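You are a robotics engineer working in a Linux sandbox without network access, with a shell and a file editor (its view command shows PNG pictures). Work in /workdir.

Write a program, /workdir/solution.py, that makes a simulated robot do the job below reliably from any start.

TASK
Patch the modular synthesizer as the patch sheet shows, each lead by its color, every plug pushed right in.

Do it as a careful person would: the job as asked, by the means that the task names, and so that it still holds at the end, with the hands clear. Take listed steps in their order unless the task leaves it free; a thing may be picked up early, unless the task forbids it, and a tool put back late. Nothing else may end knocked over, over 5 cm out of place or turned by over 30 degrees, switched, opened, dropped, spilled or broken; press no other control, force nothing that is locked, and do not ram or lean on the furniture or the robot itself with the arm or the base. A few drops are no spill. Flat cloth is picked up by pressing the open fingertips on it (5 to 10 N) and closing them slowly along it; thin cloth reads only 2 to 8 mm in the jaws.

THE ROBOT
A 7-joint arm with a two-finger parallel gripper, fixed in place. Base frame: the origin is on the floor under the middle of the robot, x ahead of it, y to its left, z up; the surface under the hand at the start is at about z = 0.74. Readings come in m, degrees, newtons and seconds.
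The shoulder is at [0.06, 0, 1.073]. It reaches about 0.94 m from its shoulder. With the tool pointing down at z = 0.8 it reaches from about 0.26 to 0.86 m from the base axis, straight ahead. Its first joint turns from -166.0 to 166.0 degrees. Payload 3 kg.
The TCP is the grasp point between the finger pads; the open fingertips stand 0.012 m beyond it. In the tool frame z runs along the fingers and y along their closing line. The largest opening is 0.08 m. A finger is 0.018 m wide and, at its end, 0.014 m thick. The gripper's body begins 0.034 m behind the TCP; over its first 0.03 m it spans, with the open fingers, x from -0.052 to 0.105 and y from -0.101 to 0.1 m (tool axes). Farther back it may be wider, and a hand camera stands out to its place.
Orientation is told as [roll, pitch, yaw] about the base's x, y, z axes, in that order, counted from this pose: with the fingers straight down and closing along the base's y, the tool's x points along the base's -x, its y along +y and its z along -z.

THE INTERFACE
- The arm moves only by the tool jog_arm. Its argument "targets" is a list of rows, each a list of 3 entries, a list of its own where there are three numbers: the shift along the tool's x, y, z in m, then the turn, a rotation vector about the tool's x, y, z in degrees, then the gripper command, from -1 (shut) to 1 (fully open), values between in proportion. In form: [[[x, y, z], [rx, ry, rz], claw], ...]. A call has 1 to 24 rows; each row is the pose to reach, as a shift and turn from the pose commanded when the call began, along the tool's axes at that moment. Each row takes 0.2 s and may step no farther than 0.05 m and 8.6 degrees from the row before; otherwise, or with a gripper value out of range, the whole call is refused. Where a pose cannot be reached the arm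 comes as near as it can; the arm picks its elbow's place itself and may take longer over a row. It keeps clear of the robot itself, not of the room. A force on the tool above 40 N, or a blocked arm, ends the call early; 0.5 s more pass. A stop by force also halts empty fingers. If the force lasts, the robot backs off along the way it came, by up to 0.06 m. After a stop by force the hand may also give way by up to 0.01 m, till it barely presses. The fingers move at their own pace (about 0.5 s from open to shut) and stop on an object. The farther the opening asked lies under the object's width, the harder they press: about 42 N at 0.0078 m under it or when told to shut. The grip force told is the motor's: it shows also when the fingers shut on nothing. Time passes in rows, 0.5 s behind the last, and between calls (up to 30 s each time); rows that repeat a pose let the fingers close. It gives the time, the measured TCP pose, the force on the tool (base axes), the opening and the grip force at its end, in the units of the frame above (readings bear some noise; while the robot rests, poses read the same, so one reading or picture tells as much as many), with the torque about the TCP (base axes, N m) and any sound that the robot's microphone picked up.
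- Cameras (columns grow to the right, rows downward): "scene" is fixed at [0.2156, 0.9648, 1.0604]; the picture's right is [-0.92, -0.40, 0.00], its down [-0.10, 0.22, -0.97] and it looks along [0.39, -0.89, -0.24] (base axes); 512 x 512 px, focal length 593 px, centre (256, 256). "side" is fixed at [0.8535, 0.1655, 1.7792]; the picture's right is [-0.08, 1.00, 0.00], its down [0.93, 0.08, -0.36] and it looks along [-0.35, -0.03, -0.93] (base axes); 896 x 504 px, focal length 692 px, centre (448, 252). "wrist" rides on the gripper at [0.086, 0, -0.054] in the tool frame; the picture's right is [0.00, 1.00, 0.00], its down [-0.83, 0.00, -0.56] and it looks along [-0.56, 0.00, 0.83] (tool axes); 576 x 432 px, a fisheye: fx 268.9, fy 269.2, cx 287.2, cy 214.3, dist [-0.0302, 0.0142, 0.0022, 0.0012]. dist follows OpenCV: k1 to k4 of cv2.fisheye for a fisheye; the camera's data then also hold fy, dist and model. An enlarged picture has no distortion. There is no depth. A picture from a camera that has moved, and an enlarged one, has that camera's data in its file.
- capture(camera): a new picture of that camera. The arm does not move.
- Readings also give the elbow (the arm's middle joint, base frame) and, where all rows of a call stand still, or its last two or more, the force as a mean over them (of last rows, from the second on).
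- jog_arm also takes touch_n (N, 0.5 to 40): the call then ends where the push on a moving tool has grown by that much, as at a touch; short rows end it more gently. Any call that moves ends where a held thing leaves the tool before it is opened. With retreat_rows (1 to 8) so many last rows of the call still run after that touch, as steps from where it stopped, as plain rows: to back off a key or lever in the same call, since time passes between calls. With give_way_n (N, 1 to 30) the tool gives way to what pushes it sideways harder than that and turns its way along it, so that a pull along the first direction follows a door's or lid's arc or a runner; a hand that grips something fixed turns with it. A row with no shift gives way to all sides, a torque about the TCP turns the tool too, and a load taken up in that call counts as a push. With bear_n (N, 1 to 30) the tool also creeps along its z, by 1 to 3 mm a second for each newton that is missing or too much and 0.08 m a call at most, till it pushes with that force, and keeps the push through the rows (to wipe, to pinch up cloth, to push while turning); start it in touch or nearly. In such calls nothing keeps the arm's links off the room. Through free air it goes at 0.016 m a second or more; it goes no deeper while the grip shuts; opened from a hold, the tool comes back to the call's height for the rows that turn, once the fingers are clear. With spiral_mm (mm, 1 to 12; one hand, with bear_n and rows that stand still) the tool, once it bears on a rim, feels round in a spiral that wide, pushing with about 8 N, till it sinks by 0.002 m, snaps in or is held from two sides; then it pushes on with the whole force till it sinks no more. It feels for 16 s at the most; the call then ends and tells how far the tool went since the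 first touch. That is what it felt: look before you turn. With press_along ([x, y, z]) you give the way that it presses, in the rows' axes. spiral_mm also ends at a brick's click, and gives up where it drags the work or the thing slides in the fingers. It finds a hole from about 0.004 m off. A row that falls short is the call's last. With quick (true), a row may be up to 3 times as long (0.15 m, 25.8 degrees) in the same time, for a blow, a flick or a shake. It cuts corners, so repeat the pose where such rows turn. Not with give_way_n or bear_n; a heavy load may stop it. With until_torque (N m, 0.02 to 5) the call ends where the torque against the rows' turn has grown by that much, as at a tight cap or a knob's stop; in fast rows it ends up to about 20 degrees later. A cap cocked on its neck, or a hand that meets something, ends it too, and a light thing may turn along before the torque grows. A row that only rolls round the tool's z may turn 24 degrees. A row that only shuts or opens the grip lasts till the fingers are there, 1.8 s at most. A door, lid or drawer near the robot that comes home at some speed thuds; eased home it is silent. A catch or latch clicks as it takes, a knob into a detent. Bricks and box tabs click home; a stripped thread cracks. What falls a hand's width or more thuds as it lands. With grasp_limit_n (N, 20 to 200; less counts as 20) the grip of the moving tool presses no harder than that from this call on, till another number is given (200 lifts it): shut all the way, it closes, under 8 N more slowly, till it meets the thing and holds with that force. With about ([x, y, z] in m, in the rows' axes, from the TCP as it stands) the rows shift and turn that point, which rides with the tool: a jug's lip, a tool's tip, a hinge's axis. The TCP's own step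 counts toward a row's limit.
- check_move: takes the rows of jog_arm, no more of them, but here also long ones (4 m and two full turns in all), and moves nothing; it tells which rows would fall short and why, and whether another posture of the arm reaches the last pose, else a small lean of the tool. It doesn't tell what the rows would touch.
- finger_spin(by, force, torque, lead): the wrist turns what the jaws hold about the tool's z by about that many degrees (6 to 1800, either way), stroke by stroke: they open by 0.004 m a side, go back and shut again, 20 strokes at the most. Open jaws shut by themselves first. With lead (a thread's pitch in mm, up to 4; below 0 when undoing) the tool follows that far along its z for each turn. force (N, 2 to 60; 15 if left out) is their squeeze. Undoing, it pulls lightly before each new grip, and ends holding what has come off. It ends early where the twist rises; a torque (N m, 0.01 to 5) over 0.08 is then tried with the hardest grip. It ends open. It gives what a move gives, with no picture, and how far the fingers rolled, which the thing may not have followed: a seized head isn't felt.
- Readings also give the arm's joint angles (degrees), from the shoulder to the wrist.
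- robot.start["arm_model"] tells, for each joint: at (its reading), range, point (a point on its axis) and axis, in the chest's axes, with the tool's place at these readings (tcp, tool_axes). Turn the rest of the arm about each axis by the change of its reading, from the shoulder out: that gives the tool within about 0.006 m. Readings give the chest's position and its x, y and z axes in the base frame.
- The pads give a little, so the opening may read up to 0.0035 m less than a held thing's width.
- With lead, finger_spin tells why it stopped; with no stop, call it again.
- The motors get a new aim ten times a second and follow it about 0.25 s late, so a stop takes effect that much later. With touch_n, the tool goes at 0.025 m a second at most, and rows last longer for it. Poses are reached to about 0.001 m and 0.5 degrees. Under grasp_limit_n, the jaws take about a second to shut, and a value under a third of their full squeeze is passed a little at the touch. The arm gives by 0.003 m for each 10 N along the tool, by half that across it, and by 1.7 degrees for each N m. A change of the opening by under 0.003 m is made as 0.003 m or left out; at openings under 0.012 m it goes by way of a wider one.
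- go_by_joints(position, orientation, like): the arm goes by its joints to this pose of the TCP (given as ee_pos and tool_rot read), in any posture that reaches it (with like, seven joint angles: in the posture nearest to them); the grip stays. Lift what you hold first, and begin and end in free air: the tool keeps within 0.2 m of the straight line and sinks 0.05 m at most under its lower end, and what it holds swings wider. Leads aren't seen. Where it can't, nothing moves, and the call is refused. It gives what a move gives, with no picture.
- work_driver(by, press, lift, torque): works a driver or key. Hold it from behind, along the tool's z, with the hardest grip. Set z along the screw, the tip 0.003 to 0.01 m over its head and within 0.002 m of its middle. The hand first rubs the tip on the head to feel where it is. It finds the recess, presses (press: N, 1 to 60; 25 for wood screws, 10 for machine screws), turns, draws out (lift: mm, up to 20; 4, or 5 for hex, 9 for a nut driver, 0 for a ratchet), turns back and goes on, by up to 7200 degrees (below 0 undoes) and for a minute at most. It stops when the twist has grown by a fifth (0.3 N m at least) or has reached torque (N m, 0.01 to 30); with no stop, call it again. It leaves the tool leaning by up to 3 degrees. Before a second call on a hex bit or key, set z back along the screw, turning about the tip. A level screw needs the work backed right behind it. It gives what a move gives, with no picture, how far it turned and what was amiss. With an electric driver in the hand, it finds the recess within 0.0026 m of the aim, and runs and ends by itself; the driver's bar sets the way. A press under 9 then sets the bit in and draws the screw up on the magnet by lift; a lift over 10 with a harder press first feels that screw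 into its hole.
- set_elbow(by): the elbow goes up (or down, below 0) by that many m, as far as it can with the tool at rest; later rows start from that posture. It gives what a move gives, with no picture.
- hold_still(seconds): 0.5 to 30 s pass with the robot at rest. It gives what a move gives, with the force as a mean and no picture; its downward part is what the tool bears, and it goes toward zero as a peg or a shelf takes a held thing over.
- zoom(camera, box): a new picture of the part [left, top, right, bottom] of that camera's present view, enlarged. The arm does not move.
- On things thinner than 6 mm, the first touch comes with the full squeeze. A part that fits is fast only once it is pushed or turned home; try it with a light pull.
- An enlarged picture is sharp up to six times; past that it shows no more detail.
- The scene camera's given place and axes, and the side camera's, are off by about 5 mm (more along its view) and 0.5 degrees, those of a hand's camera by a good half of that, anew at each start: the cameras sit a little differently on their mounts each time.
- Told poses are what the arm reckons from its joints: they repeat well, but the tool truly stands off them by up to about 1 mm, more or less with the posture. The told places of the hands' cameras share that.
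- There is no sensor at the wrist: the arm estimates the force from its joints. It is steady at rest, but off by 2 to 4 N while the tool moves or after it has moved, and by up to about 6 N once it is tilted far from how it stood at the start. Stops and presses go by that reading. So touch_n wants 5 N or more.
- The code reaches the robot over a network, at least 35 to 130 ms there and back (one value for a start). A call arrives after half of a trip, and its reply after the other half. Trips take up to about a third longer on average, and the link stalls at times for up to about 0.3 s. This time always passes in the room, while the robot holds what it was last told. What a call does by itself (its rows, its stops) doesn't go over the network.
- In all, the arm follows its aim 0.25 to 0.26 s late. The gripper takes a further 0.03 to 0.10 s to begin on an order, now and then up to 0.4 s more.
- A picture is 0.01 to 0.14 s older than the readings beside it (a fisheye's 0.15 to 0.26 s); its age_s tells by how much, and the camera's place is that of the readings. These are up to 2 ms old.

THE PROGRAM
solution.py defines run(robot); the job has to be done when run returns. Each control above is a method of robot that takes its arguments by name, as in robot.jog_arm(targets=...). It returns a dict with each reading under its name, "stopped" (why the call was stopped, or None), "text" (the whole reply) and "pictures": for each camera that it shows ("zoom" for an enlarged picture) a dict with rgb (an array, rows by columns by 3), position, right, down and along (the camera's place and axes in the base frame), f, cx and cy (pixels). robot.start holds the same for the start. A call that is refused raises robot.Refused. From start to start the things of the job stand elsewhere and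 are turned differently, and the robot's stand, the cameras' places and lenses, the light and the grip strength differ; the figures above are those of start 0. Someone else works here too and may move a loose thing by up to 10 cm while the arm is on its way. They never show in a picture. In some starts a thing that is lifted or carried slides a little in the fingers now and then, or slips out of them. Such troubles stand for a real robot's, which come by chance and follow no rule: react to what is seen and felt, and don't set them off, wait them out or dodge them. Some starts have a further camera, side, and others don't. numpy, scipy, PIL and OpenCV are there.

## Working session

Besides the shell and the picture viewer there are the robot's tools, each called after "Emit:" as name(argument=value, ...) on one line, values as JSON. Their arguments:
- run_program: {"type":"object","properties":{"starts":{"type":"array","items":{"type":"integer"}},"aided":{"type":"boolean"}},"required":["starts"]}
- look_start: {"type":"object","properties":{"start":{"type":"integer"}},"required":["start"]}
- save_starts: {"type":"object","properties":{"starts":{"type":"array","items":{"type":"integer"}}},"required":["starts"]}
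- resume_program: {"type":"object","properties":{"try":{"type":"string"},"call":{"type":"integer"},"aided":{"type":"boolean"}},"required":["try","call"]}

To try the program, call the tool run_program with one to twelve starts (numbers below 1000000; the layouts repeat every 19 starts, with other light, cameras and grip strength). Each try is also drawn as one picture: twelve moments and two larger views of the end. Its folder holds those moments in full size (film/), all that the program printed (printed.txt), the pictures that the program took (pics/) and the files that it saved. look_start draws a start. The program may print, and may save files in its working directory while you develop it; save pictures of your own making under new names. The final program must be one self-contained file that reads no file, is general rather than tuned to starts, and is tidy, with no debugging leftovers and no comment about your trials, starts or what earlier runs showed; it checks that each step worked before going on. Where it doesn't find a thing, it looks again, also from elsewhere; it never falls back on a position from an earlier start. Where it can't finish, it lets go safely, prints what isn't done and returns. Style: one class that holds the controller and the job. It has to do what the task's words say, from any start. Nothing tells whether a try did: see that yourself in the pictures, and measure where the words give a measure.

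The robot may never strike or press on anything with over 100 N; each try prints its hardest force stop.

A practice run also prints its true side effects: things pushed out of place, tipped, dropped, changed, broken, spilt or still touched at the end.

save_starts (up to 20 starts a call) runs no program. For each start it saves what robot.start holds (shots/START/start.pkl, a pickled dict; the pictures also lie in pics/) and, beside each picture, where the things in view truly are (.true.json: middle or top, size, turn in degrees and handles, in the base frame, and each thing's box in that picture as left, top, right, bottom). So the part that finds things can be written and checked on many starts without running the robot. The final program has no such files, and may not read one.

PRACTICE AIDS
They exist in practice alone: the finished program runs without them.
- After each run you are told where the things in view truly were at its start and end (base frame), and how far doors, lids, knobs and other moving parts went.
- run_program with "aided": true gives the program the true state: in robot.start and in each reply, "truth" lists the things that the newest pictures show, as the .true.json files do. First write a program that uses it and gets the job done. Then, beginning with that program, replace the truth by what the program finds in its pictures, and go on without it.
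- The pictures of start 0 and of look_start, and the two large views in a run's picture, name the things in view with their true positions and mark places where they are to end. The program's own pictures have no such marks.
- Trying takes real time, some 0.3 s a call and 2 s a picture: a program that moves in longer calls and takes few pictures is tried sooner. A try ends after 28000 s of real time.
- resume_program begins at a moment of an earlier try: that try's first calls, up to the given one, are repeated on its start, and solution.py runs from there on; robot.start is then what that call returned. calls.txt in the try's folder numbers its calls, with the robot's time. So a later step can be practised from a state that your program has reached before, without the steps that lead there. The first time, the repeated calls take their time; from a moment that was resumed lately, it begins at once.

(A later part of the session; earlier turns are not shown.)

```bash
cd /workdir; cat src/p6_insert.py
```

```text
    # ------------------------------------------------------------------ pushing plugs in

    def first_way(self, grasp, lean, jack, side, out):
        """The way for a lead's first plug: it lifts the lead and lands the other plug before the case."""
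        height = self.TABLE_Z + self.HANG
        v = np.clip(self.JACKS[jack][1] + 0.03 * side, -0.14, 0.14)
        over = np.r_[self.from_panel(-np.clip(self.from_edge(self.from_panel(0, v)) - 0.08, 0.125, out), v)[:2], height]
        droop = 0.09 * self.panel_axes()[0]     # the free plug hangs this far behind the held one
        points = np.array(self.route(np.r_[grasp[0][:2], height] + droop, over)) - droop
        axes = self.attitude(self.case[3], lean)
        return [self.above(grasp, 0.04), (points[0], grasp[1])] + [(point, axes) for point in points[1:]]

    def second_way(self, grasp, axes, jack, first):
        """The way for a lead's second plug: up and back, so that the loop comes to lie behind the jacks."""
        u, v = self.JACKS[jack]
        between = (v + self.JACKS[first][1]) / 2
        back = max(b for b in (0.0, 0.03, 0.06) if b == 0 or self.is_free(
            [(self.from_panel(b, between, 0.11), axes)], 0.05))
        return [self.above(grasp, 0.04), self.above(grasp, 0.1), (self.from_panel(u, between, 0.18), axes),
                (self.from_panel(u + back, between, 0.13), axes)]

    def plan_insertion(self, plug, jack, first=None, side=0):
        """A grasp and a way that take a plug to a jack, or None; first is the jack with the other plug."""
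        best = (0.06, None)
        for out, turn, lean in itertools.product((0.16,) if first else (0.16, 0.125), (0.0, 0.2, -0.2, 0.45, -0.45),
                                                 (0.66, 0.78, 0.56)):
            grasp = self.grasp_pose(plug, lean)
            tip = (plug[0] - self.PIN * plug[1] - grasp[0]) @ grasp[1]
            axes = self.attitude(self.case[3] + turn, lean - np.pi / 2)
            home = (self.from_panel(*self.JACKS[jack], -self.PIN) - axes @ tip, axes)
            if best[0] > 0.12 or not self.is_free([grasp, home]):
                continue
            way = self.second_way(grasp, axes, jack, first) if first else self.first_way(grasp, lean, jack, side, out)
            poses = self.in_steps(way + [self.above(home, self.PIN + 0.035)])
            course, room = self.plan([home, *poses[::-1], grasp, self.above(grasp, self.OVER)])
            if room - 0.1 * abs(turn) > best[0] and self.is_free(poses):
                best = (room - 0.1 * abs(turn), (grasp, course[-1], poses, course[-3:0:-1]))
        return best[1]

    def sight_hole(self, jack):
        """Where a jack is as seen from just above it.

        Only errors across the line of sight show, and level errors are likelier than those in height.
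        """
        hole = self.from_panel(*self.JACKS[jack])
        picture = self.zoom(hole + np.outer((-0.055, 0.055), self.panel_axes()[1]))
        seen = (self.sight_jacks(picture, 0.006) or self.sight_jacks(picture, 0.012)
                or self.sight_jacks(picture, 0.006, least=0.58))
        if not seen:
            return None
        error = np.r_[np.median([seen[name] - self.JACKS[name] for name in seen], axis=0), 0] @ self.panel_axes()
        spread = np.array([2.3, 2.3, 1])
        sight = self.unit((hole - picture["position"]) / spread)
        return hole + error - (error / spread @ sight) * sight * spread

    def sight_tip(self, colour, front, axis):
        """The held plug's tip in the tool frame; None if the plug has turned in the fingers."""
        position, axes = self.pose
        held = (position + axes @ front, axes @ axis)
        picture = self.zoom(held[0] + np.outer((-0.022, 0.046), held[1]))
        turned, share = self.fit_plug([picture], colour, held, (0.003, 0.001, 0.001, 0.005, 0.15), axes[:, 1])
        if share > 0.4 and turned[1] @ held[1] < np.cos(0.3):
            return None
        seen, share = self.fit_plug([picture], colour, held, (0.003, 0.001, 0.0001, 0.005, 0.002), axes[:, 1])
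        seen = seen if share > 0.3 else held
        return (seen[0] - self.PIN * seen[1] - position) @ axes

    def move_tip(self, tip, point, axes, **options):
        """Moves a point of the tool frame to a place; returns the height at which it ends."""
        self.jog(point - self.pose[1] @ tip, axes, **options)
        return (self.pose[0] + self.pose[1] @ tip)[2]

    def feel_for(self, hole, tip):
        """Feels for a hole with the pin's tip; tells whether the pin has sunk into it.

        The search leans to the back, since the weight of a lead turns its plug's tip toward the front.
        """
        axes, rim = self.pose[1], hole[2]
        for u, v in ((0, 0), (1.8, 0), (3.6, 0), (-1.8, 0), (5.4, 0), (0.9, -1.5), (0.9, 1.5), (-0.9, -1.5),
                     (-0.9, 1.5), (7.2, 0), (-3.6, 0), (9, 0), (2.7, -1.5), (2.7, 1.5), (4.5, -1.5), (4.5, 1.5)):
            aim = hole + (v * axes[:, 1] - u * self.unit(axes[:, 0] * (1, 1, 0))) / 1000
            self.move_tip(tip, aim + 0.004 * self.UP, axes, step=0.015, rest=2)
            self.move_tip(tip, aim + 0.003 * self.UP, axes, rest=2)
            height = self.move_tip(tip, aim - 0.007 * self.UP, axes, step=0.001, rest=2, touch_n=7)
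            if height < rim - 0.0025:
                return True
            rim = min(rim, height + 0.0007)
            self.jog(self.pose[0] + 0.006 * self.UP)
        return False

    def rock(self, unloaded):
        """Moves the pressing hand to each side in turn till a jammed pin slides on; tells whether it did."""
        (start, axes), snaps = self.pose, self.snaps
        front = self.unit(axes[:, 0] * (1, 1, 0))
        for way in (front, -front, axes[:, 1], -axes[:, 1]):
            for steps in range(1, 6):
                whole = self.jog(self.pose[0] + 0.0015 * way, rest=1)
                if not whole or self.snaps > snaps or self.pose[0][2] < start[2] - 0.0015:
                    return True
                if (unloaded - self.state["wrist_force"]) @ way > 9:
                    break
            self.jog(self.pose[0] - 0.0015 * steps * way, step=0.002, rest=1)
        return False

    def push(self, floor):
        """Pushes down firmly, giving way to sideways loads; tells whether something held the hand above the floor."""
        unloaded, snaps = np.array(self.state["wrist_force"]), self.snaps
        for _ in range(12):
            firm = self.state["wrist_force"][2] > 27
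            if self.pose[0][2] < floor or firm and (self.snaps > snaps or not self.rock(unloaded)):
                break
            force = np.array(self.state["wrist_force"])
            aside = 0.00015 * (force - unloaded) * (1, 1, 0)
            depth = min(0.0003 * (33 - force[2]), self.pose[0][2] - floor + 0.002)
            self.jog(self.pose[0] + aside - depth * self.UP, step=0.001, rest=2)
        held = self.pose[0][2] >= floor
        self.jog(self.pose[0] + 0.00022 * max(0, self.state["wrist_force"][2] - 3) * self.UP, rest=2)
        return held

    def plug_in(self, colour, jack, front, axis):
        """Puts the plug that is held over a jack into it; tells whether it has gone in."""
        self.settle()
        hole, tip, snaps = self.sight_hole(jack), self.sight_tip(colour, front, axis), self.snaps
        if hole is None or tip is None or not self.feel_for(hole, tip):
            return False
        held = self.push((hole - self.pose[1] @ tip)[2] - self.PIN - 0.003)
        if self.snaps > snaps:
            self.firm.add(jack)
        return held or jack in self.firm or self.stands_in(colour, jack)[0] is not None

    def put_aside(self, colour, plug, grasp, jack):
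        """Takes the held plug from over the panel, back along its way at first, to a free spot before the case."""
        self.jog(self.pose[0] + 0.05 * self.UP, step=0.005)
        v = self.JACKS[jack][1]
        second = colour in self.seated.values()
        near = self.from_panel(-0.15, v - (0 if second else 0.12 * np.sign(v)), -self.CASE_HEIGHT)
        others = [] if second else [self.from_panel(-0.14, v, -self.CASE_HEIGHT)]
        spots = self.ready(self.parking_spots(colour, near, *others, gap=0.07), self.LEANING * second)
        for _ in range(3):
            self.glide(*self.trail.pop())
            for spot in spots:
                end = self.release_pose(plug, grasp, spot)
                poses = self.in_steps([self.pose, self.above(end, 0.14), self.above(end, 0.04)])[1:]
                course, _ = self.plan([*poses, end], from_here=True)
                if course and self.is_free([*poses, end]):
                    self.carry(poses, course)
                    self.last_seen[colour] = end[0]
                    return self.lay_down(end)
        return None

    def insert(self, colour, plug, jack, way):
        """Takes a lying plug and pushes it into a jack."""
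        grasp, joints, poses, course = way
        rising = sum(np.allclose(pose[0][:2], grasp[0][:2]) for pose in poses)
        plug = self.take(colour, plug, grasp, joints)
        if self.state["opening"] > 0.0125:
            raise self.Trouble("the fingers got more than the plug")
        grasp = position, axes = self.pose
        front, axis = (plug[0] - position) @ axes * (1, 0, 1), self.unit(plug[1] @ axes * (1, 0, 1))
        self.jog(position + 0.04 * self.UP)
        self.carry(poses[1:rising], course[1:rising], most=6.5)
        self.carry(poses[rising:], course[rising:])
        if not self.plug_in(colour, jack, front, axis):
            self.put_aside(colour, plug, grasp, jack)
            raise self.Trouble("the plug did not find its jack")
        self.set_opening(self.GAP)
        self.seated[jack], self.trail = colour, []
        self.last_seen[colour] = self.from_panel(-0.15, self.JACKS[jack][1], -self.CASE_HEIGHT)
        position, axes = self.pose
        self.jog(position - 0.04 * axes[:, 2], step=0.01)
        self.jog(position - 0.045 * axes[:, 2] + 0.08 * self.UP)
        if jack not in self.firm:
            self.make_sure(jack)

    def press_home(self, jack):
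        """Shuts the fingertips on a standing plug's boot and presses on the shoulder of its barrel."""
        for turn, pitch in itertools.product((0, 0.4, -0.4), (-0.15, 0.15, -0.45)):
            axes = self.attitude(self.case[3] + turn, pitch)
            grasp = (self.from_panel(*self.JACKS[jack], 0.036) - 0.012 * axes[:, 2], axes)
            start = (grasp[0] + 0.07 * self.UP - 0.03 * self.level(self.case[3] + turn), axes)
            course, room = self.plan([start, grasp])
            if room > 0.1 and self.hand_clearance(*grasp) > 0.002:
                self.set_opening(self.GAP)
                self.travel(start, course[0])
                self.jog(*grasp, step=0.005, rest=2, touch_n=10)
                self.set_opening(0.0)
                if 0.002 < self.state["opening"] < 0.013 and self.push(grasp[0][2] - 0.011):
                    self.firm.add(jack)
                self.set_opening(self.GAP)
                self.jog(*start, step=0.015)
                return

    def make_sure(self, jack):
        """Looks at the plug in a jack, and presses it home as long as it stands proud."""
        colour, allowed = self.seated[jack], 0.0013
        for turn in (0.3, -0.3, 0.0, 0.7, -0.7, 0.0):
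            self.look_at(self.from_panel(*self.JACKS[jack], 0.015), 0.22, self.case[3] + turn, -0.4)
            proud, picture = self.stands_in(colour, jack)
            if proud is None:
                if jack in self.sight_jacks(picture, 0.003, among=[jack]):
                    self.firm.discard(jack)
                    break
            elif proud < allowed and jack in self.firm:
                self.sure.add(jack)
                return
            else:
                self.press_home(jack)
                allowed = min(allowed + 0.0005, 0.0022)
        if jack not in self.firm:
            del self.seated[jack]
        raise self.Trouble(f"its plug was not seen to be right in {jack}")
```

```bash
cd /workdir; cat src/p7_job.py src/p9_tail.py src/dev.py src/x0.py src/x8.py
```

```text
    # ------------------------------------------------------------------ the job

    def pull_out(self, colour, plugs, pinch, outward, hidden):
        """Pulls a lead some way out from under the case, as straight as the arm allows."""
        side = np.sign(self.to_panel(pinch)[1])
        plugs = sorted(plugs, key=lambda plug: np.linalg.norm(self.tail(plug) - pinch)
                       + 0.5 * side * self.to_panel(self.tail(plug))[1])
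        for share, turn, rise, plug in itertools.product((1, 0.6), (0, 0.35, -0.35, 0.7, -0.7), (0.25, 0.5), plugs):
            length = np.linalg.norm(self.tail(plug) - pinch) + share * min(max(hidden, 0.03) + 0.02, 0.11)
            way = Rotation.from_rotvec(-side * turn * self.UP).apply(outward) * np.cos(rise) + self.UP * np.sin(rise)
            pull = pinch + length * way - self.tail(plug)
            goals = [self.grasp_pose(plug, lean) for lean in (0.0, 0.7)]
            if any(self.plan([(position + pull, axes)])[1] > 0.22 for position, axes in goals):
                other = plugs[0] if plug is plugs[-1] else plugs[-1]
                spots = self.parking_spots(colour, self.middle(plug) + pull * (1, 1, 0), self.middle(other))
                if self.shift(colour, plug, self.ready(spots[:2]), pull):
                    return
        raise self.Trouble("no way was found to pull it from under the case")

    def free_lead(self, colour, plugs, entries, hidden):
        """One step toward freeing a lead that runs under the case.

        Where a foot or a cheek holds the lead, the case is pushed off it. Otherwise the lead is pulled,
        and a corner that comes along with it is lifted back.
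        """
        pinch = entries.mean(0)
        inward = self.unit((pinch - np.mean([self.middle(plug) for plug in plugs], axis=0)) * (1, 1, 0))
        u, v, _ = self.to_panel(pinch)
        side = np.sign(v)
        foot = self.from_panel(self.FRONT_FOOT[0], self.FRONT_FOOT[1] * side) - pinch
        in_loop = not self.pulls[colour] and abs(np.cross(inward, foot)[2]) < 0.025 and foot @ inward < hidden / 2
        depth = self.CASE_HALF[1] - min(side * self.to_panel(np.r_[entries, entries + inward * hidden / 2])[:, 1])
        self.note_home()
        pushed_off = side * self.to_panel(self.case_home[:3])[1] > 0.02
        self.pulls[colour] += 1
        if in_loop or (self.snags.pop(colour, 0) or pushed_off) and depth < 0.07:
            self.move_case(side, np.clip(depth + 0.006, 0.025, 0.08))
        elif self.way_home() and self.way_home()[2] > 0 and not pushed_off:
            self.move_case(*self.way_home())
        else:
            outward = -inward if u < -0.06 else self.unit(np.array([-0.4, side, 0])) @ self.panel_axes()
            self.pull_out(colour, plugs, pinch, outward, hidden)

    def restore_case(self, colour, plugs):
        """Drags a freed lead off the case's own place or, once it is off, puts the case back there."""
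        points, masks = self.trace_lead(colour)
        back_home = self.case_home[:3] - self.case[:3]
        aside = back_home @ self.panel_axes()[1]
        if abs(aside) > 0.02 and (self.case_distance(points[masks[colour]] - back_home) < 0.005).any():
            side = np.sign(aside)
            outer = max(side * self.to_panel(self.middle(plug))[1] for plug in plugs)
            spots = self.parking_spots(colour, self.from_panel(-0.19, side * (outer - 0.33), -self.CASE_HEIGHT))
            plug = min(plugs, key=lambda plug: np.linalg.norm(self.middle(plug) - spots[0]))
            if np.linalg.norm(self.middle(plug) - spots[0]) > 0.08 and self.shift(colour, plug, self.ready(spots)):
                return
        self.put_case_back()

    def begin_lead(self, colour, jacks, troubles):
        """One step toward a lead's first plug: frees the lead, lays a plug ready or pushes it in."""
        plugs, crowding = self.find_plugs(colour, 2)
        caught = self.pulls[colour] < 8 + 4 * self.snags[colour] and self.caught_at(colour)
        if caught:
            return self.free_lead(colour, plugs, *caught)
        if self.way_home():
            return self.restore_case(colour, plugs)
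        choices = sorted(zip(plugs, plugs[::-1], crowding), reverse=troubles % 2 == 1, key=lambda choice: (
            abs(choice[2]) - min(self.case_distance(self.middle(choice[0])), 0.12)))
        jacks = sorted(jacks, key=lambda name: self.JACKS[name][1])
        for plug, other, crowded in choices:
            left = np.cross(plug[1], self.middle(other) - self.middle(plug))[2] >= 0
            jack = jacks[0 if left else 1]
            way = abs(crowded) < 0.04 and self.plan_insertion(plug, jack, side=1 if left else -1)
            if way:
                return self.insert(colour, plug, jack, way)
        moves = []
        for plug, other, crowded in choices:
            middle, away = self.middle(plug), -0.09 * np.sign(round(crowded, 1)) * np.cross(self.UP, plug[1])
            spots = self.parking_spots(colour, middle + away, self.middle(other), middle)
            moves.append(((spots[0] - middle - away / 2) @ away < 0, plug, self.ready(spots)))
        for _, plug, spots in sorted(moves, key=lambda move: move[0]):
            if self.shift(colour, plug, (spot for spot in spots if self.plan_insertion(spot, jacks[0]))):
                return None
        return self.stir(colour)

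    def finish_lead(self, colour, jacks):
        """One step toward a lead's second plug: lays it ready or pushes it in."""
        if self.way_home():
            return self.put_case_back()
        jack, first = sorted(jacks, key=lambda name: name in self.seated)
        (plug,), (crowded,) = self.find_plugs(colour, 1)
        way = abs(crowded) < 0.04 and self.plan_insertion(plug, jack, first)
        if way:
            return self.insert(colour, plug, jack, way)
        self.shifts[colour] += 1
        near = self.from_panel(-0.145, self.JACKS[first][1], -self.CASE_HEIGHT)
        leaning = self.ready(self.parking_spots(colour, near, gap=0.06)[:3], self.LEANING)
        flat = self.ready(self.parking_spots(colour, near, self.middle(plug), gap=0.11))
        spots = flat + leaning if self.shifts[colour] % 3 == 0 else leaning + flat
        spots.sort(key=lambda spot: not self.plan_insertion(spot, jack, first))
        if not (self.shift(colour, plug, spots[:4], high=True) or self.shift(colour, plug, flat)):
            self.stir(colour)
        return None

    def stir(self, colour):
        """Takes a lead by its cable and lifts it back over the table's edge, away from the case, or aside."""
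        place = self.last_seen.setdefault(colour, self.from_panel(-0.14, 0, -self.CASE_HEIGHT))
        self.look_at(place, 0.32, self.case[3], 0.4)
        self.overview = self.capture()
        jack = next((jack for jack, held in self.seated.items() if held == colour), None)
        piece = (jack or not self.caught_at(colour)) and self.cable_piece(colour)
        at_edge = piece and self.from_edge(self.middle(piece)) < 0.03
        back, moves = self.panel_axes()[0], []
        if at_edge:
            spots = self.parking_spots(colour, self.middle(piece) + 0.1 * back, gap=0.06)[:2]
            moves = [(piece, [self.lying(spot, self.case[3] + turn) for spot in spots for turn in (1.4, -1.4)])]
        elif jack:
            self.note_home()
            hole = self.from_panel(*self.JACKS[jack])
            for piece, length in self.cable_in_air(colour, jack):
                goal = hole - np.clip(min(length - 0.01, self.from_edge(hole) - 0.06), 0.11, 0.17) * back
                axis = self.unit(self.unit(piece[1] * (1, 1, 0)) + back)
                moves.append((piece, [(goal - self.HOLD * axis, axis)]))
        elif piece:
            middle = self.middle(piece)
            spots = self.parking_spots(colour, middle + 0.1 * self.unit(middle - place), middle, place)
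            moves = [(piece, self.ready(spots))]
        if not any(self.shift(colour, piece, spots, high=at_edge, by_cable=True) for piece, spots in moves):
            raise self.Trouble("no way was found to take its cable")

    def recover(self):
        """Takes a held plug back to where it was picked up, and lifts the hand clear."""
        if self.trail and self.state["opening"] > 0.001:
            try:
                for pose, joints in self.trail[:0:-1]:
                    self.glide(pose, joints)
                self.lay_down(self.trail[0][0])
            except self.Trouble:
                self.jog(self.trail[0][0][0] + 0.01 * self.UP, step=0.01, touch_n=10)
        self.trail = []
        self.set_opening(max(self.opening, self.GAP))
        self.jog(np.r_[self.pose[0][:2], max(self.pose[0][2], self.TABLE_Z + 0.14)])

    def attempt(self, colour, step, *arguments):
        """Runs a step and clears up after it if it goes wrong; tells whether it worked."""
        try:
            step(*arguments)
            return True
        except (self.Trouble, self.robot.Refused) as trouble:
            print(f"{colour} lead: {trouble}" if colour else trouble)
            self.snags[colour] += isinstance(trouble, self.Snag)
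            self.recover()
            return False

    def advance(self, colour, jacks, troubles):
        """The next step for a lead."""
        self.check_case()
        if any(jack in self.seated for jack in jacks):
            self.finish_lead(colour, jacks)
        else:
            self.begin_lead(colour, jacks, troubles)

    def patch_lead(self, colour, jacks):
        """Works on a lead until both its plugs are in, or too much has gone wrong."""
        troubles = 0
        for _ in range(16):
            if troubles == 4 or all(jack in self.seated for jack in jacks):
                return
            if not self.attempt(colour, self.advance, colour, jacks, troubles):
                troubles += 1
                if troubles % 2 == 0:
                    self.attempt(colour, self.stir, colour)

    def patch_row(self, patch):
        """Patches some leads and looks all plugs over, again and again while something is amiss."""
        for _ in range(3):
            for colour, jacks in patch.items():
                self.patch_lead(colour, jacks)
                if self.case_home is not None:
                    self.attempt(colour, self.put_case_back)
            self.sure.clear()
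            self.attempt(None, self.check_case)
            for jack, colour in list(self.seated.items()):
                self.attempt(colour, self.make_sure, jack)
            if all(jack in self.seated for jacks in patch.values() for jack in jacks):
                return

    def survey(self):
        """Finds the synthesizer, reads the sheet and notes where the leads lie."""
        self.find_case()
        self.calibrate()
        patch = self.read_sheet()
        for v in (0.33, -0.33):
            place = self.from_panel(-0.07, v, -self.CASE_HEIGHT)
            self.look_at(place, 0.36, self.case[3], 0.3)
            picture = self.capture()
            for colour in patch:
                spots = [spot for spot in self.plug_spots(picture, colour, place) if self.to_panel(spot)[0] < 0.08]
                if len(spots) >= 2:
                    self.last_seen[colour] = np.median(spots, axis=0)
        return patch

    def run(self):
        """The job: the back row of jacks first, since plugs in the front row would be in the hand's way."""
        for _ in range(3):
            try:
                patch = self.survey()
                break
            except (self.Trouble, self.robot.Refused) as trouble:
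                print(trouble)
        else:
            print("Not done: no lead is patched.")
            return
        order = sorted(patch, key=lambda colour: abs(self.to_panel(self.last_seen.get(colour, self.case[:3]))[1]))
        rows = {colour: min(self.JACKS[jack][0] for jack in patch[colour]) for colour in order}
        for row in sorted(set(rows.values()), reverse=True):
            self.patch_row({colour: patch[colour] for colour in order if rows[colour] == row})
        self.attempt(None, self.check_case)
        missing = [f"{colour} plug in {jack}" for colour in patch for jack in patch[colour] if jack not in self.sure]
        print("Not done: " + ", ".join(missing) if missing else "All leads are patched.")


def run(robot):
    Patcher(robot).run()


# ======================= dev harness =======================
import time, pickle, traceback, json
LOG = open('log.txt', 'w')
def log(*a):
    print(*a, file=LOG); LOG.flush()
def r4(x, n=4): return np.round(np.asarray(x, float), n).tolist()
class Proxy:
    def __init__(s, robot):
        s._r = robot; s.start = robot.start; s.Refused = robot.Refused; s.n = 0; s.truth = None; s.t = 0
    def __getattr__(s, name):
        f = getattr(s._r, name)
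        def g(**kw):
            s.n += 1
            try: o = f(**kw)
            except s.Refused as e:
                log(f'   [{s.n}] {name} REFUSED {e} {str(kw)[:0] + str([r4(v, 2) for v in kw.values()]) if name[0] == "g" else ""}'); s.n -= 1; raise
            if 'truth' in o: s.truth = o['truth']
            s.t = o.get('t', s.t)
            if name in ('jog_arm', 'go_by_joints'):
                heard = [l for l in o['text'].split('\n') if l.startswith('heard')]
                log(f"   [{s.n}] {name[:3]} t{o['t']} p{o['ee_pos']} r{o['tool_rot']} F{o['wrist_force']} op{o['opening']} q{np.round(o['joint angles']).astype(int).tolist()}", (o['stopped'] or '')[:60], *heard)
            elif name in ('capture', 'zoom'):
                log(f'   [{s.n}] {name}')
            return o
        return g
def trace(name, show=lambda s, a, r: ''):
    f = getattr(Patcher, name)
    def g(s, *a, **k):
        t = time.process_time()
        try: r = f(s, *a, **k)
        except Patcher.Trouble as e:
            log(f'{name} TROUBLE {e}'); raise
        log(f'{name} {show(s, a, r)} ' + (f'cpu{time.process_time()-t:.0f}' if time.process_time()-t > 3 else ''))
        return r
    setattr(Patcher, name, g)
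trace('fit_panel', lambda s, a, r: (r, [len(f) for _, f in a[0]], r4(s.case), r4(s.errors * 1000, 1)))
def pl(s, plug):
    a = plug[1] @ s.panel_axes().T
    return f"{np.round(s.to_panel(s.middle(plug)) * 1000).astype(int).tolist()} hd{np.degrees(np.arctan2(a[1], a[0])):.0f} tl{np.degrees(np.arcsin(a[2])):.0f}"
def true_err(s, colour, plug):
    T = [t for t in (s.robot.truth or []) if t['name'] == colour + ' patch plug']
    if not T: return ''
    c = plug[0] + 0.0115 * plug[1]; t = min(T, key=lambda t: np.linalg.norm(t['centre'] - c))
    return f"err{r4((np.array(t['centre']) - c) @ s.panel_axes().T * 1000, 1)} T{90 - t.get('tilt', 0)}"
trace('find_plugs', lambda s, a, r: (a[0], [pl(s, p) + f' cr{c:.2f} ' + true_err(s, a[0], p) for p, c in zip(r[0], r[1])]))
trace('caught_at', lambda s, a, r: r and (r4(s.to_panel(r[0].mean(0)), 3), r4(np.sort(s.to_panel(r[0])[:, 1])[[0, -1]], 3), round(r[1], 3)))
def att(s, R): return np.round(Rotation.from_matrix(s.panel_axes() @ R @ s.TOOL_DOWN).as_euler('xyz', degrees=True)).astype(int).tolist()
trace('take', lambda s, a, r: (a[0], att(s, a[2][1]), pl(s, r), true_err(s, a[0] or '', r)))
trace('plan_insertion', lambda s, a, r: (pl(s, a[0]), a[1], r is not None))
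trace('plan_shift', lambda s, a, r: (pl(s, a[0]), '->', pl(s, a[1]), a[3] and 'high' or a[2] is not None and r4(a[2] @ s.panel_axes().T, 2), r is not None))
trace('feel_for', lambda s, a, r: (r, att(s, s.pose[1])))
trace('push', lambda s, a, r: r)
_attempt = Patcher.attempt
class Enough(BaseException): pass
LIMIT = 8
def attempt(s, *a):
    ok = _attempt(s, *a)
    s.bad = getattr(s, 'bad', 0) + (not ok)
    if s.bad >= LIMIT: raise Enough()
    return ok
Patcher.attempt = attempt
trace('move_case', lambda s, a, r: r4(a))
_clear = Patcher.way_is_clear
def clear(s, way, loops):
    ok = _clear(s, way, loops)
    if ok and loops < 0.1: log('   [low way]')
    return ok
Patcher.way_is_clear = clear
trace('reach_down', lambda s, a, r: (r, round(float(s.opening), 3))); trace('put_aside'); trace('stir'); trace('press_home'); trace('put_case_back'); trace('unfold', lambda s, a, r: r)
trace('cable_in_air', lambda s, a, r: [pl(s, p) + f' L{l:.2f}' for p, l in r])
trace('cable_piece', lambda s, a, r: r and pl(s, r))
trace('sight_hole', lambda s, a, r: (a[0], r is not None and r4((s.to_panel(r) - np.r_[s.JACKS[a[0]], 0]) * 1000, 1)))
def tip_err(s, a, r):
    T = [t for t in (s.robot.truth or []) if t['name'] == a[0] + ' patch plug']
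    if not T or r is None: return r is not None
    t = min(T, key=lambda t: np.linalg.norm(t['centre'] - s.pose[0]))
    return r4((np.array(t['centre']) - 0.0255 * s.UP - s.pose[0] - s.pose[1] @ r) @ s.panel_axes().T * 1000, 1), 'T', t.get('tilt')
trace('sight_tip', tip_err)
trace('stands_in', lambda s, a, r: (a, r[0] and round(float(r[0]) * 1000, 2))); trace('rock', lambda s, a, r: r); trace('plug_in', lambda s, a, r: (r, a[1] in s.firm))
trace('fit_either_way', lambda s, a, r: (len(a[0]), pl(s, r[0]), round(r[1], 2), true_err(s, a[1], r[0])))
trace('read_sheet', lambda s, a, r: len(r))
trace('find_case', lambda s, a, r: r4(s.case))
for name in ('begin_lead', 'finish_lead'): trace(name, lambda s, a, r: '=' * 10)
def run(robot):
    s = Patcher(Proxy(robot))
    try: s.run()
    except Enough: log('GAVE UP')
    finally: log('END', s.robot.t, 'cpu', time.process_time())


START = {'arm_model': {'at': [77.99, -1.42, 1.1, 124.31, 0.03, 57.12, 79.08], 'range': [[-164.0, 164.0], [-99.0, 99.0], [-164.0, 164.0], [6.0, 174.0], [-164.0, 164.0], [-33.0, 179.0], [-209.0, 119.0]], 'point': [[0.06, 0.0, 0.0], [0.06, 0.0, 0.0], [0.0584, -0.0077, 0.3159], [0.074, 0.0733, 0.318], [0.1435, 0.4339, 0.1787], [0.1435, 0.4339, 0.1787], [0.1602, 0.5203, 0.0717]], 'axis': [[0.0, 0.0, 1.0], [-0.9781, 0.2081, 0.0], [-0.0052, -0.0243, 0.9997], [-0.9819, 0.1892, -0.0005], [0.1591, 0.8245, -0.543], [-0.9819, 0.1895, 0.0], [0.0, -0.0002, -1.0]], 'slides': [False, False, False, False, False, False, False], 'tcp': [0.1602, 0.5203, -0.0283], 'tool_axes': [[-1.0, 0.0001, 0.0], [0.0, 1.0, -0.0002], [0.0, -0.0002, -1.0]]}, 'chest axes': [[1.0, 0.0, 0.0], [0.0, 1.0, 0.0], [0.0, 0.0, 1.0]], 'chest position': [0.0001, -0.0002, 1.0728], 'ee_pos': [0.1601, 0.5202, 1.0446], 'tool_rot': [0.0, 0.0, 0.0], 'opening':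 0.08, 'pictures': {'wrist': {'position': [0.0738, 0.5199, 1.0991], 'right': [0.0005, 1.0, -0.0], 'down': [0.827, -0.0006, 0.5622], 'along': [0.5622, -0.0003, -0.827], 'f': 268.9, 'cx': 287.2, 'cy': 214.3, 'fy': 269.2, 'dist': [-0.0302, 0.0142, 0.0022, 0.0012], 'model': 'fisheye', 'age_s': 0.181}}}
def run(robot):
    w = START['pictures']['wrist']
    for k in ('position', 'right', 'down', 'along'): w[k] = np.array(w[k])
    w['rgb'] = np.zeros((432, 576, 3), np.uint8)
    p = Proxy(robot); now = p.start; p.start = START
    s = Patcher(p); s.state = now; s.opening = now['opening']
    try:
        s.case = np.array([0.4095, 0.3827, 0.787, 0.9476]); s.errors[:] = np.array([0.4, -0.8, 2.0, -2.2, -1.1, -2.7, -0.0, -0.4, 1.1, 0.1, -0.6, 0.1, -0.0]) / 1000; s.calibrated = True
        s.seated = {"SEQUENCER PITCH": "yellow", "OSCILLATOR PITCH": "yellow", "FILTER OUT": "blue", "AMPLIFIER IN": "blue", "OSCILLATOR RAMP": "red", "FILTER IN": "red", "ENVELOPE GATE": "green", "SEQUENCER GATE": "green", "AMPLIFIER LEVEL": "purple", "ENVELOPE OUT": "purple"}
        s.firm = set(s.seated) - {"ENVELOPE OUT"}
        s.set_opening(0.08); s.look_at(s.from_panel(-0.03, 0), 0.3, s.case[3], 0.3); a = s.capture(); s.look_at(s.from_panel(-0.03, 0), 0.3, s.case[3], -0.25); s.study_table([a, s.capture()]); s.read_sheet()
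        s.last_seen["purple"] = s.from_panel(-0.15, -0.019, -0.047)
        s.attempt("purple", s.make_sure, "ENVELOPE OUT")
        s.patch_lead("purple", ("ENVELOPE OUT", "AMPLIFIER LEVEL"))
        print(s.seated.keys(), s.firm)
    except Enough: log('GAVE UP')
    finally: log('END', s.robot.t, 'cpu', time.process_time())
```

```bash
cd /workdir; ls runs | tail -12; for s in 100 109; do echo "== $s"; cat runs/044_start$s/printed.txt | head -30; grep -n -v '^   \[' runs/044_start$s/log.txt | grep -v -e fit_either -e fit_panel -e sight_ | cut -c1-220 | tail -50; done
```

```text
043_start83
043_start85
043_start86
043_start90
043_start92
043_start94
044_start100
044_start109
044_start119
044_start128
044_start81
044_start90
== 100
green lead: no loose plug was found
green lead: the plug was no longer where it had been
green lead: no way was found to take its cable
green lead: no loose plug was found
green lead: no loose plug was found
green lead: no way was found to take its cable
purple lead: the arm could not follow the way
green lead: the plug was no longer where it had been
1117:begin_lead TROUBLE the arm could not follow the way
1159:find_plugs ('purple', ['[-112, -447, -40] hd-13 tl0 cr0.00 ', '[-32, -525, -40] hd88 tl2 cr0.00 ']) 
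1160:caught_at None 
1161:plan_insertion ('[-112, -447, -40] hd-13 tl0', 'ENVELOPE OUT', True) 
1169:reach_down (True, 0.023) 
1172:take ('purple', [0, 44, -13], '[-113, -448, -41] hd-13 tl0', '') 
1194:feel_for (True, [0, -46, 12]) 
1199:push True 
1200:plug_in (np.True_, True) 
1204:begin_lead ========== cpu4
1208:unfold True 
1232:find_plugs ('purple', ['[-125, -35, -31] hd30 tl28 cr0.00 ']) 
1233:plan_insertion ('[-125, -35, -31] hd30 tl28', 'AMPLIFIER LEVEL', True) 
1239:reach_down (True, 0.023) 
1242:take ('purple', [0, 10, 30], '[-125, -35, -31] hd30 tl29', '') 
1257:feel_for (True, [0, -52, 11]) 
1262:push True 
1263:plug_in (np.True_, True) 
1267:finish_lead ========== 
1276:stands_in (('yellow', 'SEQUENCER PITCH'), -0.63) 
1279:stands_in (('yellow', 'OSCILLATOR PITCH'), -0.68) 
1284:stands_in (('blue', 'FILTER OUT'), -0.34) 
1287:stands_in (('blue', 'AMPLIFIER IN'), -0.28) 
1292:stands_in (('red', 'OSCILLATOR RAMP'), -0.52) 
1297:stands_in (('red', 'FILTER IN'), -0.11) 
1301:unfold True 
1304:unfold False 
1307:unfold False 
1313:stands_in (('green', 'SEQUENCER GATE'), 1.99) 
1345:rock False 
1347:push True 
1350:press_home  
1353:stands_in (('green', 'SEQUENCER GATE'), -0.47) 
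1359:stands_in (('purple', 'ENVELOPE OUT'), -0.24) 
1362:stands_in (('purple', 'AMPLIFIER LEVEL'), -0.07) 
1390:find_plugs ('green', ['[-221, 127, -30] hd-115 tl60 cr0.02 ']) 
1391:plan_insertion ('[-221, 127, -30] hd-115 tl60', 'ENVELOPE GATE', False) 
1392:plan_insertion ('[-135, 120, -31] hd0 tl27', 'ENVELOPE GATE', False) 
1393:plan_insertion ('[-144, 79, -31] hd0 tl27', 'ENVELOPE GATE', True) 
1394:plan_insertion ('[-134, 164, -31] hd0 tl27', 'ENVELOPE GATE', False) 
1395:plan_insertion ('[-89, 314, -41] hd0 tl0', 'ENVELOPE GATE', True) 
1396:plan_insertion ('[-68, 349, -41] hd0 tl0', 'ENVELOPE GATE', True) 
1397:plan_insertion ('[-45, 314, -41] hd0 tl0', 'ENVELOPE GATE', True) 
1398:plan_insertion ('[-172, -54, -41] hd0 tl0', 'ENVELOPE GATE', False) 
1399:plan_insertion ('[-167, -7, -41] hd0 tl0', 'ENVELOPE GATE', False) 
1400:plan_shift ('[-221, 127, -30] hd-115 tl60', '->', '[-144, 79, -31] hd0 tl27', 'high', True) 
1406:take TROUBLE the plug was no longer where it had been
1407:finish_lead TROUBLE the plug was no longer where it had been
1410:GAVE UP
1411:END 1984.6 cpu 65.36254121
== 109
purple lead: the plug did not find its jack
purple lead: the arm could not follow the way
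purple lead: the arm could not follow the way
purple lead: no way was found to take its cable
purple lead: no way was found to take its cable
purple lead: no way was found to take its cable
purple lead: no way was found to take its cable
purple lead: no way was found to take its cable
1711:plan_insertion ('[188, 253, -35] hd56 tl-49', 'AMPLIFIER LEVEL', False) 
1712:plan_insertion ('[-147, -21, -31] hd-0 tl27', 'AMPLIFIER LEVEL', True) 
1713:plan_insertion ('[-134, 17, -31] hd-0 tl27', 'AMPLIFIER LEVEL', True) 
1714:plan_insertion ('[-134, -59, -31] hd-0 tl27', 'AMPLIFIER LEVEL', False) 
1715:plan_insertion ('[-155, -21, -41] hd-0 tl0', 'AMPLIFIER LEVEL', False) 
1716:plan_insertion ('[-156, -63, -41] hd-0 tl0', 'AMPLIFIER LEVEL', False) 
1717:plan_insertion ('[-155, 22, -41] hd-0 tl0', 'AMPLIFIER LEVEL', False) 
1718:plan_insertion ('[-156, -106, -41] hd-0 tl0', 'AMPLIFIER LEVEL', False) 
1719:plan_insertion ('[-155, 64, -41] hd-0 tl0', 'AMPLIFIER LEVEL', False) 
1720:plan_shift ('[188, 253, -35] hd56 tl-49', '->', '[-147, -21, -31] hd-0 tl27', 'high', False) 
1721:plan_shift ('[188, 253, -35] hd56 tl-49', '->', '[-134, 17, -31] hd-0 tl27', 'high', False) 
1722:plan_shift ('[188, 253, -35] hd56 tl-49', '->', '[-134, -59, -31] hd-0 tl27', 'high', False) 
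1723:plan_shift ('[188, 253, -35] hd56 tl-49', '->', '[-155, -21, -41] hd-0 tl0', 'high', False) 
1724:plan_shift ('[188, 253, -35] hd56 tl-49', '->', '[-155, -21, -41] hd-0 tl0', False, False) 
1725:plan_shift ('[188, 253, -35] hd56 tl-49', '->', '[-156, -63, -41] hd-0 tl0', False, False) 
1726:plan_shift ('[188, 253, -35] hd56 tl-49', '->', '[-155, 22, -41] hd-0 tl0', False, False) 
1727:plan_shift ('[188, 253, -35] hd56 tl-49', '->', '[-156, -106, -41] hd-0 tl0', False, False) 
1728:plan_shift ('[188, 253, -35] hd56 tl-49', '->', '[-155, 64, -41] hd-0 tl0', False, False) 
1731:cable_piece None 
1740:cable_in_air ['[167, 246, -7] hd-115 tl24 L0.34'] 
1741:plan_shift ('[167, 246, -7] hd-115 tl24', '->', '[-151, -19, 0] hd-58 tl0', False, False) 
1742:stir TROUBLE no way was found to take its cable
1743:finish_lead TROUBLE no way was found to take its cable
1873:find_plugs ('purple', ['[174, 254, -8] hd-119 tl46 cr0.39 ']) cpu16
1874:plan_insertion ('[-155, -21, -41] hd-0 tl0', 'AMPLIFIER LEVEL', False) 
1875:plan_insertion ('[-156, -63, -41] hd-0 tl0', 'AMPLIFIER LEVEL', False) 
1876:plan_insertion ('[-155, 22, -41] hd-0 tl0', 'AMPLIFIER LEVEL', False) 
1877:plan_insertion ('[-156, -106, -41] hd-0 tl0', 'AMPLIFIER LEVEL', False) 
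1878:plan_insertion ('[-155, 64, -41] hd-0 tl0', 'AMPLIFIER LEVEL', False) 
1879:plan_insertion ('[-147, -21, -31] hd-0 tl27', 'AMPLIFIER LEVEL', True) 
1880:plan_insertion ('[-134, 17, -31] hd-0 tl27', 'AMPLIFIER LEVEL', True) 
1881:plan_insertion ('[-134, -59, -31] hd-0 tl27', 'AMPLIFIER LEVEL', False) 
1882:plan_shift ('[174, 254, -8] hd-119 tl46', '->', '[-147, -21, -31] hd-0 tl27', 'high', False) 
1883:plan_shift ('[174, 254, -8] hd-119 tl46', '->', '[-134, 17, -31] hd-0 tl27', 'high', False) 
1884:plan_shift ('[174, 254, -8] hd-119 tl46', '->', '[-155, -21, -41] hd-0 tl0', 'high', False) 
1885:plan_shift ('[174, 254, -8] hd-119 tl46', '->', '[-156, -63, -41] hd-0 tl0', 'high', False) 
1886:plan_shift ('[174, 254, -8] hd-119 tl46', '->', '[-155, -21, -41] hd-0 tl0', False, False) 
1887:plan_shift ('[174, 254, -8] hd-119 tl46', '->', '[-156, -63, -41] hd-0 tl0', False, False) 
1888:plan_shift ('[174, 254, -8] hd-119 tl46', '->', '[-155, 22, -41] hd-0 tl0', False, False) 
1889:plan_shift ('[174, 254, -8] hd-119 tl46', '->', '[-156, -106, -41] hd-0 tl0', False, False) 
1890:plan_shift ('[174, 254, -8] hd-119 tl46', '->', '[-155, 64, -41] hd-0 tl0', False, False) 
1893:cable_piece None 
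1900:cable_in_air [] 
1901:stir TROUBLE no way was found to take its cable
1902:finish_lead TROUBLE no way was found to take its cable
1907:cable_piece None 
1914:cable_in_air [] 
1915:stir TROUBLE no way was found to take its cable
1918:GAVE UP
1919:END 2423.2 cpu 150.231633367
```

```bash
cd /workdir; cat off.py t48.py t50.py mkres.py ed.py wp.py
```

```text
import json, pickle, glob, re, numpy as np, importlib, types
from PIL import Image
import main
P = main.Patcher
START = pickle.load(open(sorted(glob.glob('shots/*/start.pkl'))[0], 'rb'))
def make(run, line=None):
    s = P(types.SimpleNamespace(start=START))
    L = open(f'runs/{run}/log.txt').read().split('\n')[:line]
    l = [l for l in L if l.startswith('fit_panel')][-1]
    t = eval(l[len('fit_panel'):].split(') ')[0] + ')')
    s.case, s.errors = np.array(t[2]), np.array(t[3]) / 1000
    s.edge = (-s.panel_axes()[0], -s.panel_axes()[0] @ s.from_panel(-0.5, 0))
    return s
def pic(run, n):
    f = glob.glob(f'runs/{run}/pics/{n:03d}_*.png')[0]
    j = json.load(open(f[:-4] + '.json'))
    j = {k: np.array(v) if isinstance(v, list) else v for k, v in j.items()}
    return dict(j, rgb=np.array(Image.open(f).convert('RGB')), screws=np.zeros((7, 6)))
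import re, glob, json, numpy as np, sys, time
from off import *
def pics_at(run, p):
    out = []
    for f in glob.glob(f'runs/{run}/pics/*_wrist.json'):
        j = json.load(open(f)); r, dn, a = map(np.array, (j['right'], j['down'], j['along']))
        x = -0.83*dn-0.56*a; z = -0.56*dn+0.83*a
        d = np.linalg.norm(np.array(j['position']) - 0.086*x + 0.054*z - p)
        if d < 0.004: out.append((int(f.split('/')[-1].split('_')[0]), d))
    return sorted(out)
def pl(s, plug):
    a = plug[1] @ s.panel_axes().T
    return f"{np.round(s.to_panel(s.middle(plug)) * 1000).astype(int).tolist()} hd{np.degrees(np.arctan2(a[1], a[0])):.0f} tl{np.degrees(np.arcsin(a[2])):.0f}"
for run, line in (('043_start90', 191), ('043_start90', 264), ('042_start84', 924), ('034_start38', 845), ('034_start35', 775)):
    s = make(run, line); L = open(f'runs/{run}/log.txt').read().split('\n')[:line]
    caps = [i for i, l in enumerate(L) if l.endswith('capture')][-3:]
    ids = []
    for i in caps:
        p = eval(re.search(r' p(\[.*?\])', L[i - 1])[1]); n = int(re.search(r'\[(\d+)\]', L[i])[1])
        c = pics_at(run, np.array(p))
        ids.append(min(c, key=lambda k: abs(k[0] - 1.15 * n))[0] if c else None)
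    if None in ids: print(run, 'no pics'); continue
    P_ = [pic(run, i) for i in ids]
    f = [l for l in L if l.startswith('find_plugs')][-1]
    colour = re.search(r"\('(\w+)'", f)[1]; m = eval(re.search(r"\['(\[.*?\])", f)[1])
    k = max(i for i, l in enumerate(L) if re.match(r'plug_in .*True', l)); jack = re.findall(r"sight_hole \('([A-Z ]+)'", '\n'.join(L[:k]))[-1]
    s.last_seen[colour] = s.from_panel(*np.array(m) / 1000); s.seated[jack] = colour
    s.look_at = lambda *a: None; it = iter(P_); s.capture = lambda: next(it)
    t = time.time(); r = s.cable_in_air(colour, jack)
    print(run, colour, jack, m, ids, f'{time.time() - t:.1f}s'); print('   ', [pl(s, p) + f' L{l:.2f}' for p, l in r])
import re, glob, numpy as np, types, main, sys
from multiprocessing import Pool
from off import START
P = main.Patcher
base = P.arm_room
def fold(s, q): return np.radians(170 - 9.5 * np.exp(-((np.degrees(q[:, 4]) + 105) / 50) ** 2)) - q[:, 3]
PATCH = [("SEQUENCER PITCH", "OSCILLATOR PITCH"), ("SEQUENCER GATE", "ENVELOPE GATE"), ("OSCILLATOR RAMP", "FILTER IN"), ("FILTER OUT", "AMPLIFIER IN"), ("ENVELOPE OUT", "AMPLIFIER LEVEL")]
def job(a):
    lay, case = a
    out = []
    for mode in (0, 1):
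        P.arm_room = base if not mode else lambda s, q: np.minimum(base(s, q), 0.08 + 3 * fold(s, q))
        s = P(types.SimpleNamespace(start=START)); s.case = np.array(case)
        s.edge = (-s.panel_axes()[0], -s.panel_axes()[0] @ s.from_panel(-0.21, 0))
        s.sheet = s.sheet_frame(0.26, 0, 0.13, 0)
        txt = ''
        for pair in PATCH:
            for jack, other in (pair, pair[::-1]):
                for plug, first in ((s.lying(s.from_panel(-0.11, 0.33), case[3]), None), (s.lying(s.from_panel(-0.11, -0.33), case[3]), None), (s.lying(s.from_panel(-0.145, s.JACKS[other][1]), case[3], 0.47), other)):
                    w = s.plan_insertion(plug, jack, first, side=1)
                    txt += '-' if not w else 'x' if fold(s, np.array([w[1], *w[3]])).min() < 0 else '.'
                txt += ' '
        out.append(txt)
    return lay, case, out
cases = {}
for run in sorted(glob.glob('runs/04*_start*')):
    n = int(run.split('start')[1]); l = [l for l in open(run + '/log.txt') if l.startswith('find_case')]
    if l: cases.setdefault(n % 19, eval(l[0][9:].split(']')[0] + ']'))
near = sorted(cases.items(), key=lambda kv: np.hypot(kv[1][0] - 0.06, kv[1][1]))[:8]
with Pool(4) as p:
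    for lay, case, out in p.imap(job, near): print(lay, case, round(np.hypot(case[0] - .06, case[1]), 3)); print('  ', out[0]); print('  ', out[1], flush=True)
# mkres.py start 'python statements'  -> src/x8.py for resume_program
import sys, pickle, numpy as np
n = int(sys.argv[1]); st = pickle.load(open(f'shots/{n}/start.pkl', 'rb'))
def lit(x):
    if isinstance(x, dict): return {k: lit(v) for k, v in x.items() if k != 'rgb'}
    return np.asarray(x).tolist() if isinstance(x, (np.ndarray, np.generic, list, tuple)) else x
d = {k: lit(st[k]) for k in ('arm_model', 'chest axes', 'chest position', 'ee_pos', 'tool_rot', 'opening')}
d['pictures'] = {'wrist': lit(st['pictures']['wrist'])}
body = '\n'.join('        ' + l for l in sys.argv[2].split('\n'))
open('src/x8.py', 'w').write(f'''
START = {d!r}
def run(robot):
    w = START['pictures']['wrist']
    for k in ('position', 'right', 'down', 'along'): w[k] = np.array(w[k])
    w['rgb'] = np.zeros((432, 576, 3), np.uint8)
    p = Proxy(robot); now = p.start; p.start = START
    s = Patcher(p); s.state = now; s.opening = now['opening']
    try:
{body}
    except Enough: log('GAVE UP')
    finally: log('END', s.robot.t, 'cpu', time.process_time())
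''')
def sub(p,a,b,n=1):
    s=open(p).read(); assert a in s,(p,a); open(p,'w').write(s.replace(a,b))
def cut(p,a,b,new):
    s=open(p).read(); i=s.index(a); j=s.index(b,i) if b else len(s); open(p,'w').write(s[:i]+new+s[j:])
H,A,C,S,G,D,I,J=('/workdir/src/'+f+'.py' for f in 'p0_head p1_arm p2_cam p3_synth p4_plug p5_hand p6_insert p7_job'.split())
DEV='/workdir/src/dev.py'
"""wp.py run line... : the picture of the first capture/zoom at or after those log lines"""
import sys, re, glob
run = sys.argv[1]; L = open(f'runs/{run}/log.txt').read().split('\n')
import json, numpy as np
files = sorted(glob.glob(f'runs/{run}/pics/*.json'), key=lambda f: int(f.split('/')[-1].split('_')[0]))
info = []
for f in files:
    j = json.load(open(f))
    if 'right' not in j or f.endswith(('scene.json', 'side.json')): continue
    info.append((f, np.array(j['position'])))
def tcp(f):
    j = json.load(open(f)); r, dn, a = map(np.array, (j['right'], j['down'], j['along']))
    return np.array(j['position']) - 0.086 * (-0.83*dn-0.56*a) + 0.054 * (-0.56*dn+0.83*a)
W = [(f, tcp(f)) for f, _ in info if f.endswith('wrist.json')]
last = max(int(f.split('/')[-1].split('_')[0]) for f, _ in info); total = max(int(m) for m in re.findall(r'^   \[(\d+)\]', '\n'.join(L), re.M))
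for line in map(int, sys.argv[2:]):
    i = next(i for i in range(line - 1, len(L)) if L[i].endswith('capture'))
    k = max(k for k in range(i) if ' p[' in L[k]); p = np.array(eval(re.search(r' p(\[.*?\])', L[k])[1])); n = int(re.search(r'\[(\d+)\]', L[i])[1])
    c = [f for f, t in W if np.linalg.norm(t - p) < 0.004]
    if c: print(min(c, key=lambda f: abs(int(f.split('/')[-1].split('_')[0]) - n * last / total))[:-5] + '.png')
```

```bash
cd /workdir; grep -n -v '^   \[' runs/044_start100/log.txt | grep -v -e fit_panel -e sight_ -e plan_ | cut -c1-220 | sed -n 1,200p | awk -F: '$1>560 && $1<1120'; ls runs/044_start100 runs/044_start100/film; ls shots | tr '\n' ' '
```

```text
563:reach_down (False, 0.012) 
565:take ('green', [0, -1, -21], '[48, 348, -41] hd-21 tl0', '') 
573:begin_lead ========== 
587:fit_either_way (3, '[-33, 424, -40] hd4 tl0', 1.0, '') 
594:fit_either_way (3, '[16, 327, -41] hd41 tl-1', 0.99, '') 
595:find_plugs ('green', ['[-33, 424, -40] hd4 tl0 cr0.00 ', '[16, 327, -41] hd41 tl-1 cr0.00 ']) 
596:caught_at None 
603:reach_down (True, 0.023) 
606:take ('green', [0, 44, 4], '[-33, 424, -41] hd4 tl0', '') 
631:feel_for (True, [0, -45, -1]) 
635:rock True 
638:push True 
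639:plug_in (np.True_, True) 
643:begin_lead ========== 
660:unfold True 
663:unfold False 
666:unfold False 
669:fit_either_way (2, '[-201, 143, -57] hd-15 tl-62', 0.59, '') 
680:fit_either_way (2, '[-217, 136, -45] hd73 tl-63', 0.62, '') 
755:unfold False 
758:unfold False 
761:unfold False 
770:find_plugs TROUBLE no loose plug was found
771:finish_lead TROUBLE no loose plug was found
806:fit_either_way (2, '[-209, 131, -33] hd-139 tl46', 0.71, '') 
807:find_plugs ('green', ['[-209, 131, -33] hd-139 tl46 cr0.01 ']) 
823:take TROUBLE the plug was no longer where it had been
824:finish_lead TROUBLE the plug was no longer where it had been
831:cable_piece [-166, 134, -41] hd-9 tl0 
836:stir TROUBLE no way was found to take its cable
862:fit_either_way (2, '[-217, 131, -31] hd-136 tl52', 0.61, '') 
941:find_plugs TROUBLE no loose plug was found
942:finish_lead TROUBLE no loose plug was found
970:fit_either_way (2, '[-218, 130, -31] hd-132 tl55', 0.6, '') 
1051:find_plugs TROUBLE no loose plug was found
1052:finish_lead TROUBLE no loose plug was found
1057:cable_piece [-166, 134, -41] hd-9 tl0 
1062:stir TROUBLE no way was found to take its cable
1078:fit_either_way (3, '[-112, -441, -41] hd-3 tl1', 1.0, '') 
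1085:fit_either_way (3, '[-114, -479, -41] hd-3 tl0', 1.0, '') 
1086:find_plugs ('purple', ['[-112, -441, -41] hd-3 tl1 cr0.00 ', '[-114, -479, -41] hd-3 tl0 cr0.00 ']) 
1087:caught_at None 
1098:reach_down (True, 0.023) 
1101:take ('purple', [0, 44, -3], '[-113, -442, -41] hd-3 tl0', '') 
1117:begin_lead TROUBLE the arm could not follow the way
runs/044_start100:
calls.txt
film
film.png
log.txt
pics
printed.txt
solution.py

runs/044_start100/film:
00_0s.png
01_49s.png
02_119s.png
03_190s.png
04_294s.png
05_453s.png
06_692s.png
07_852s.png
08_1050s.png
09_1293s.png
10_1766s.png
11_1985s.png
0 1 10 11 12 13 14 15 16 17 18 2 3 4 40 47 5 6 7 8 9 
```

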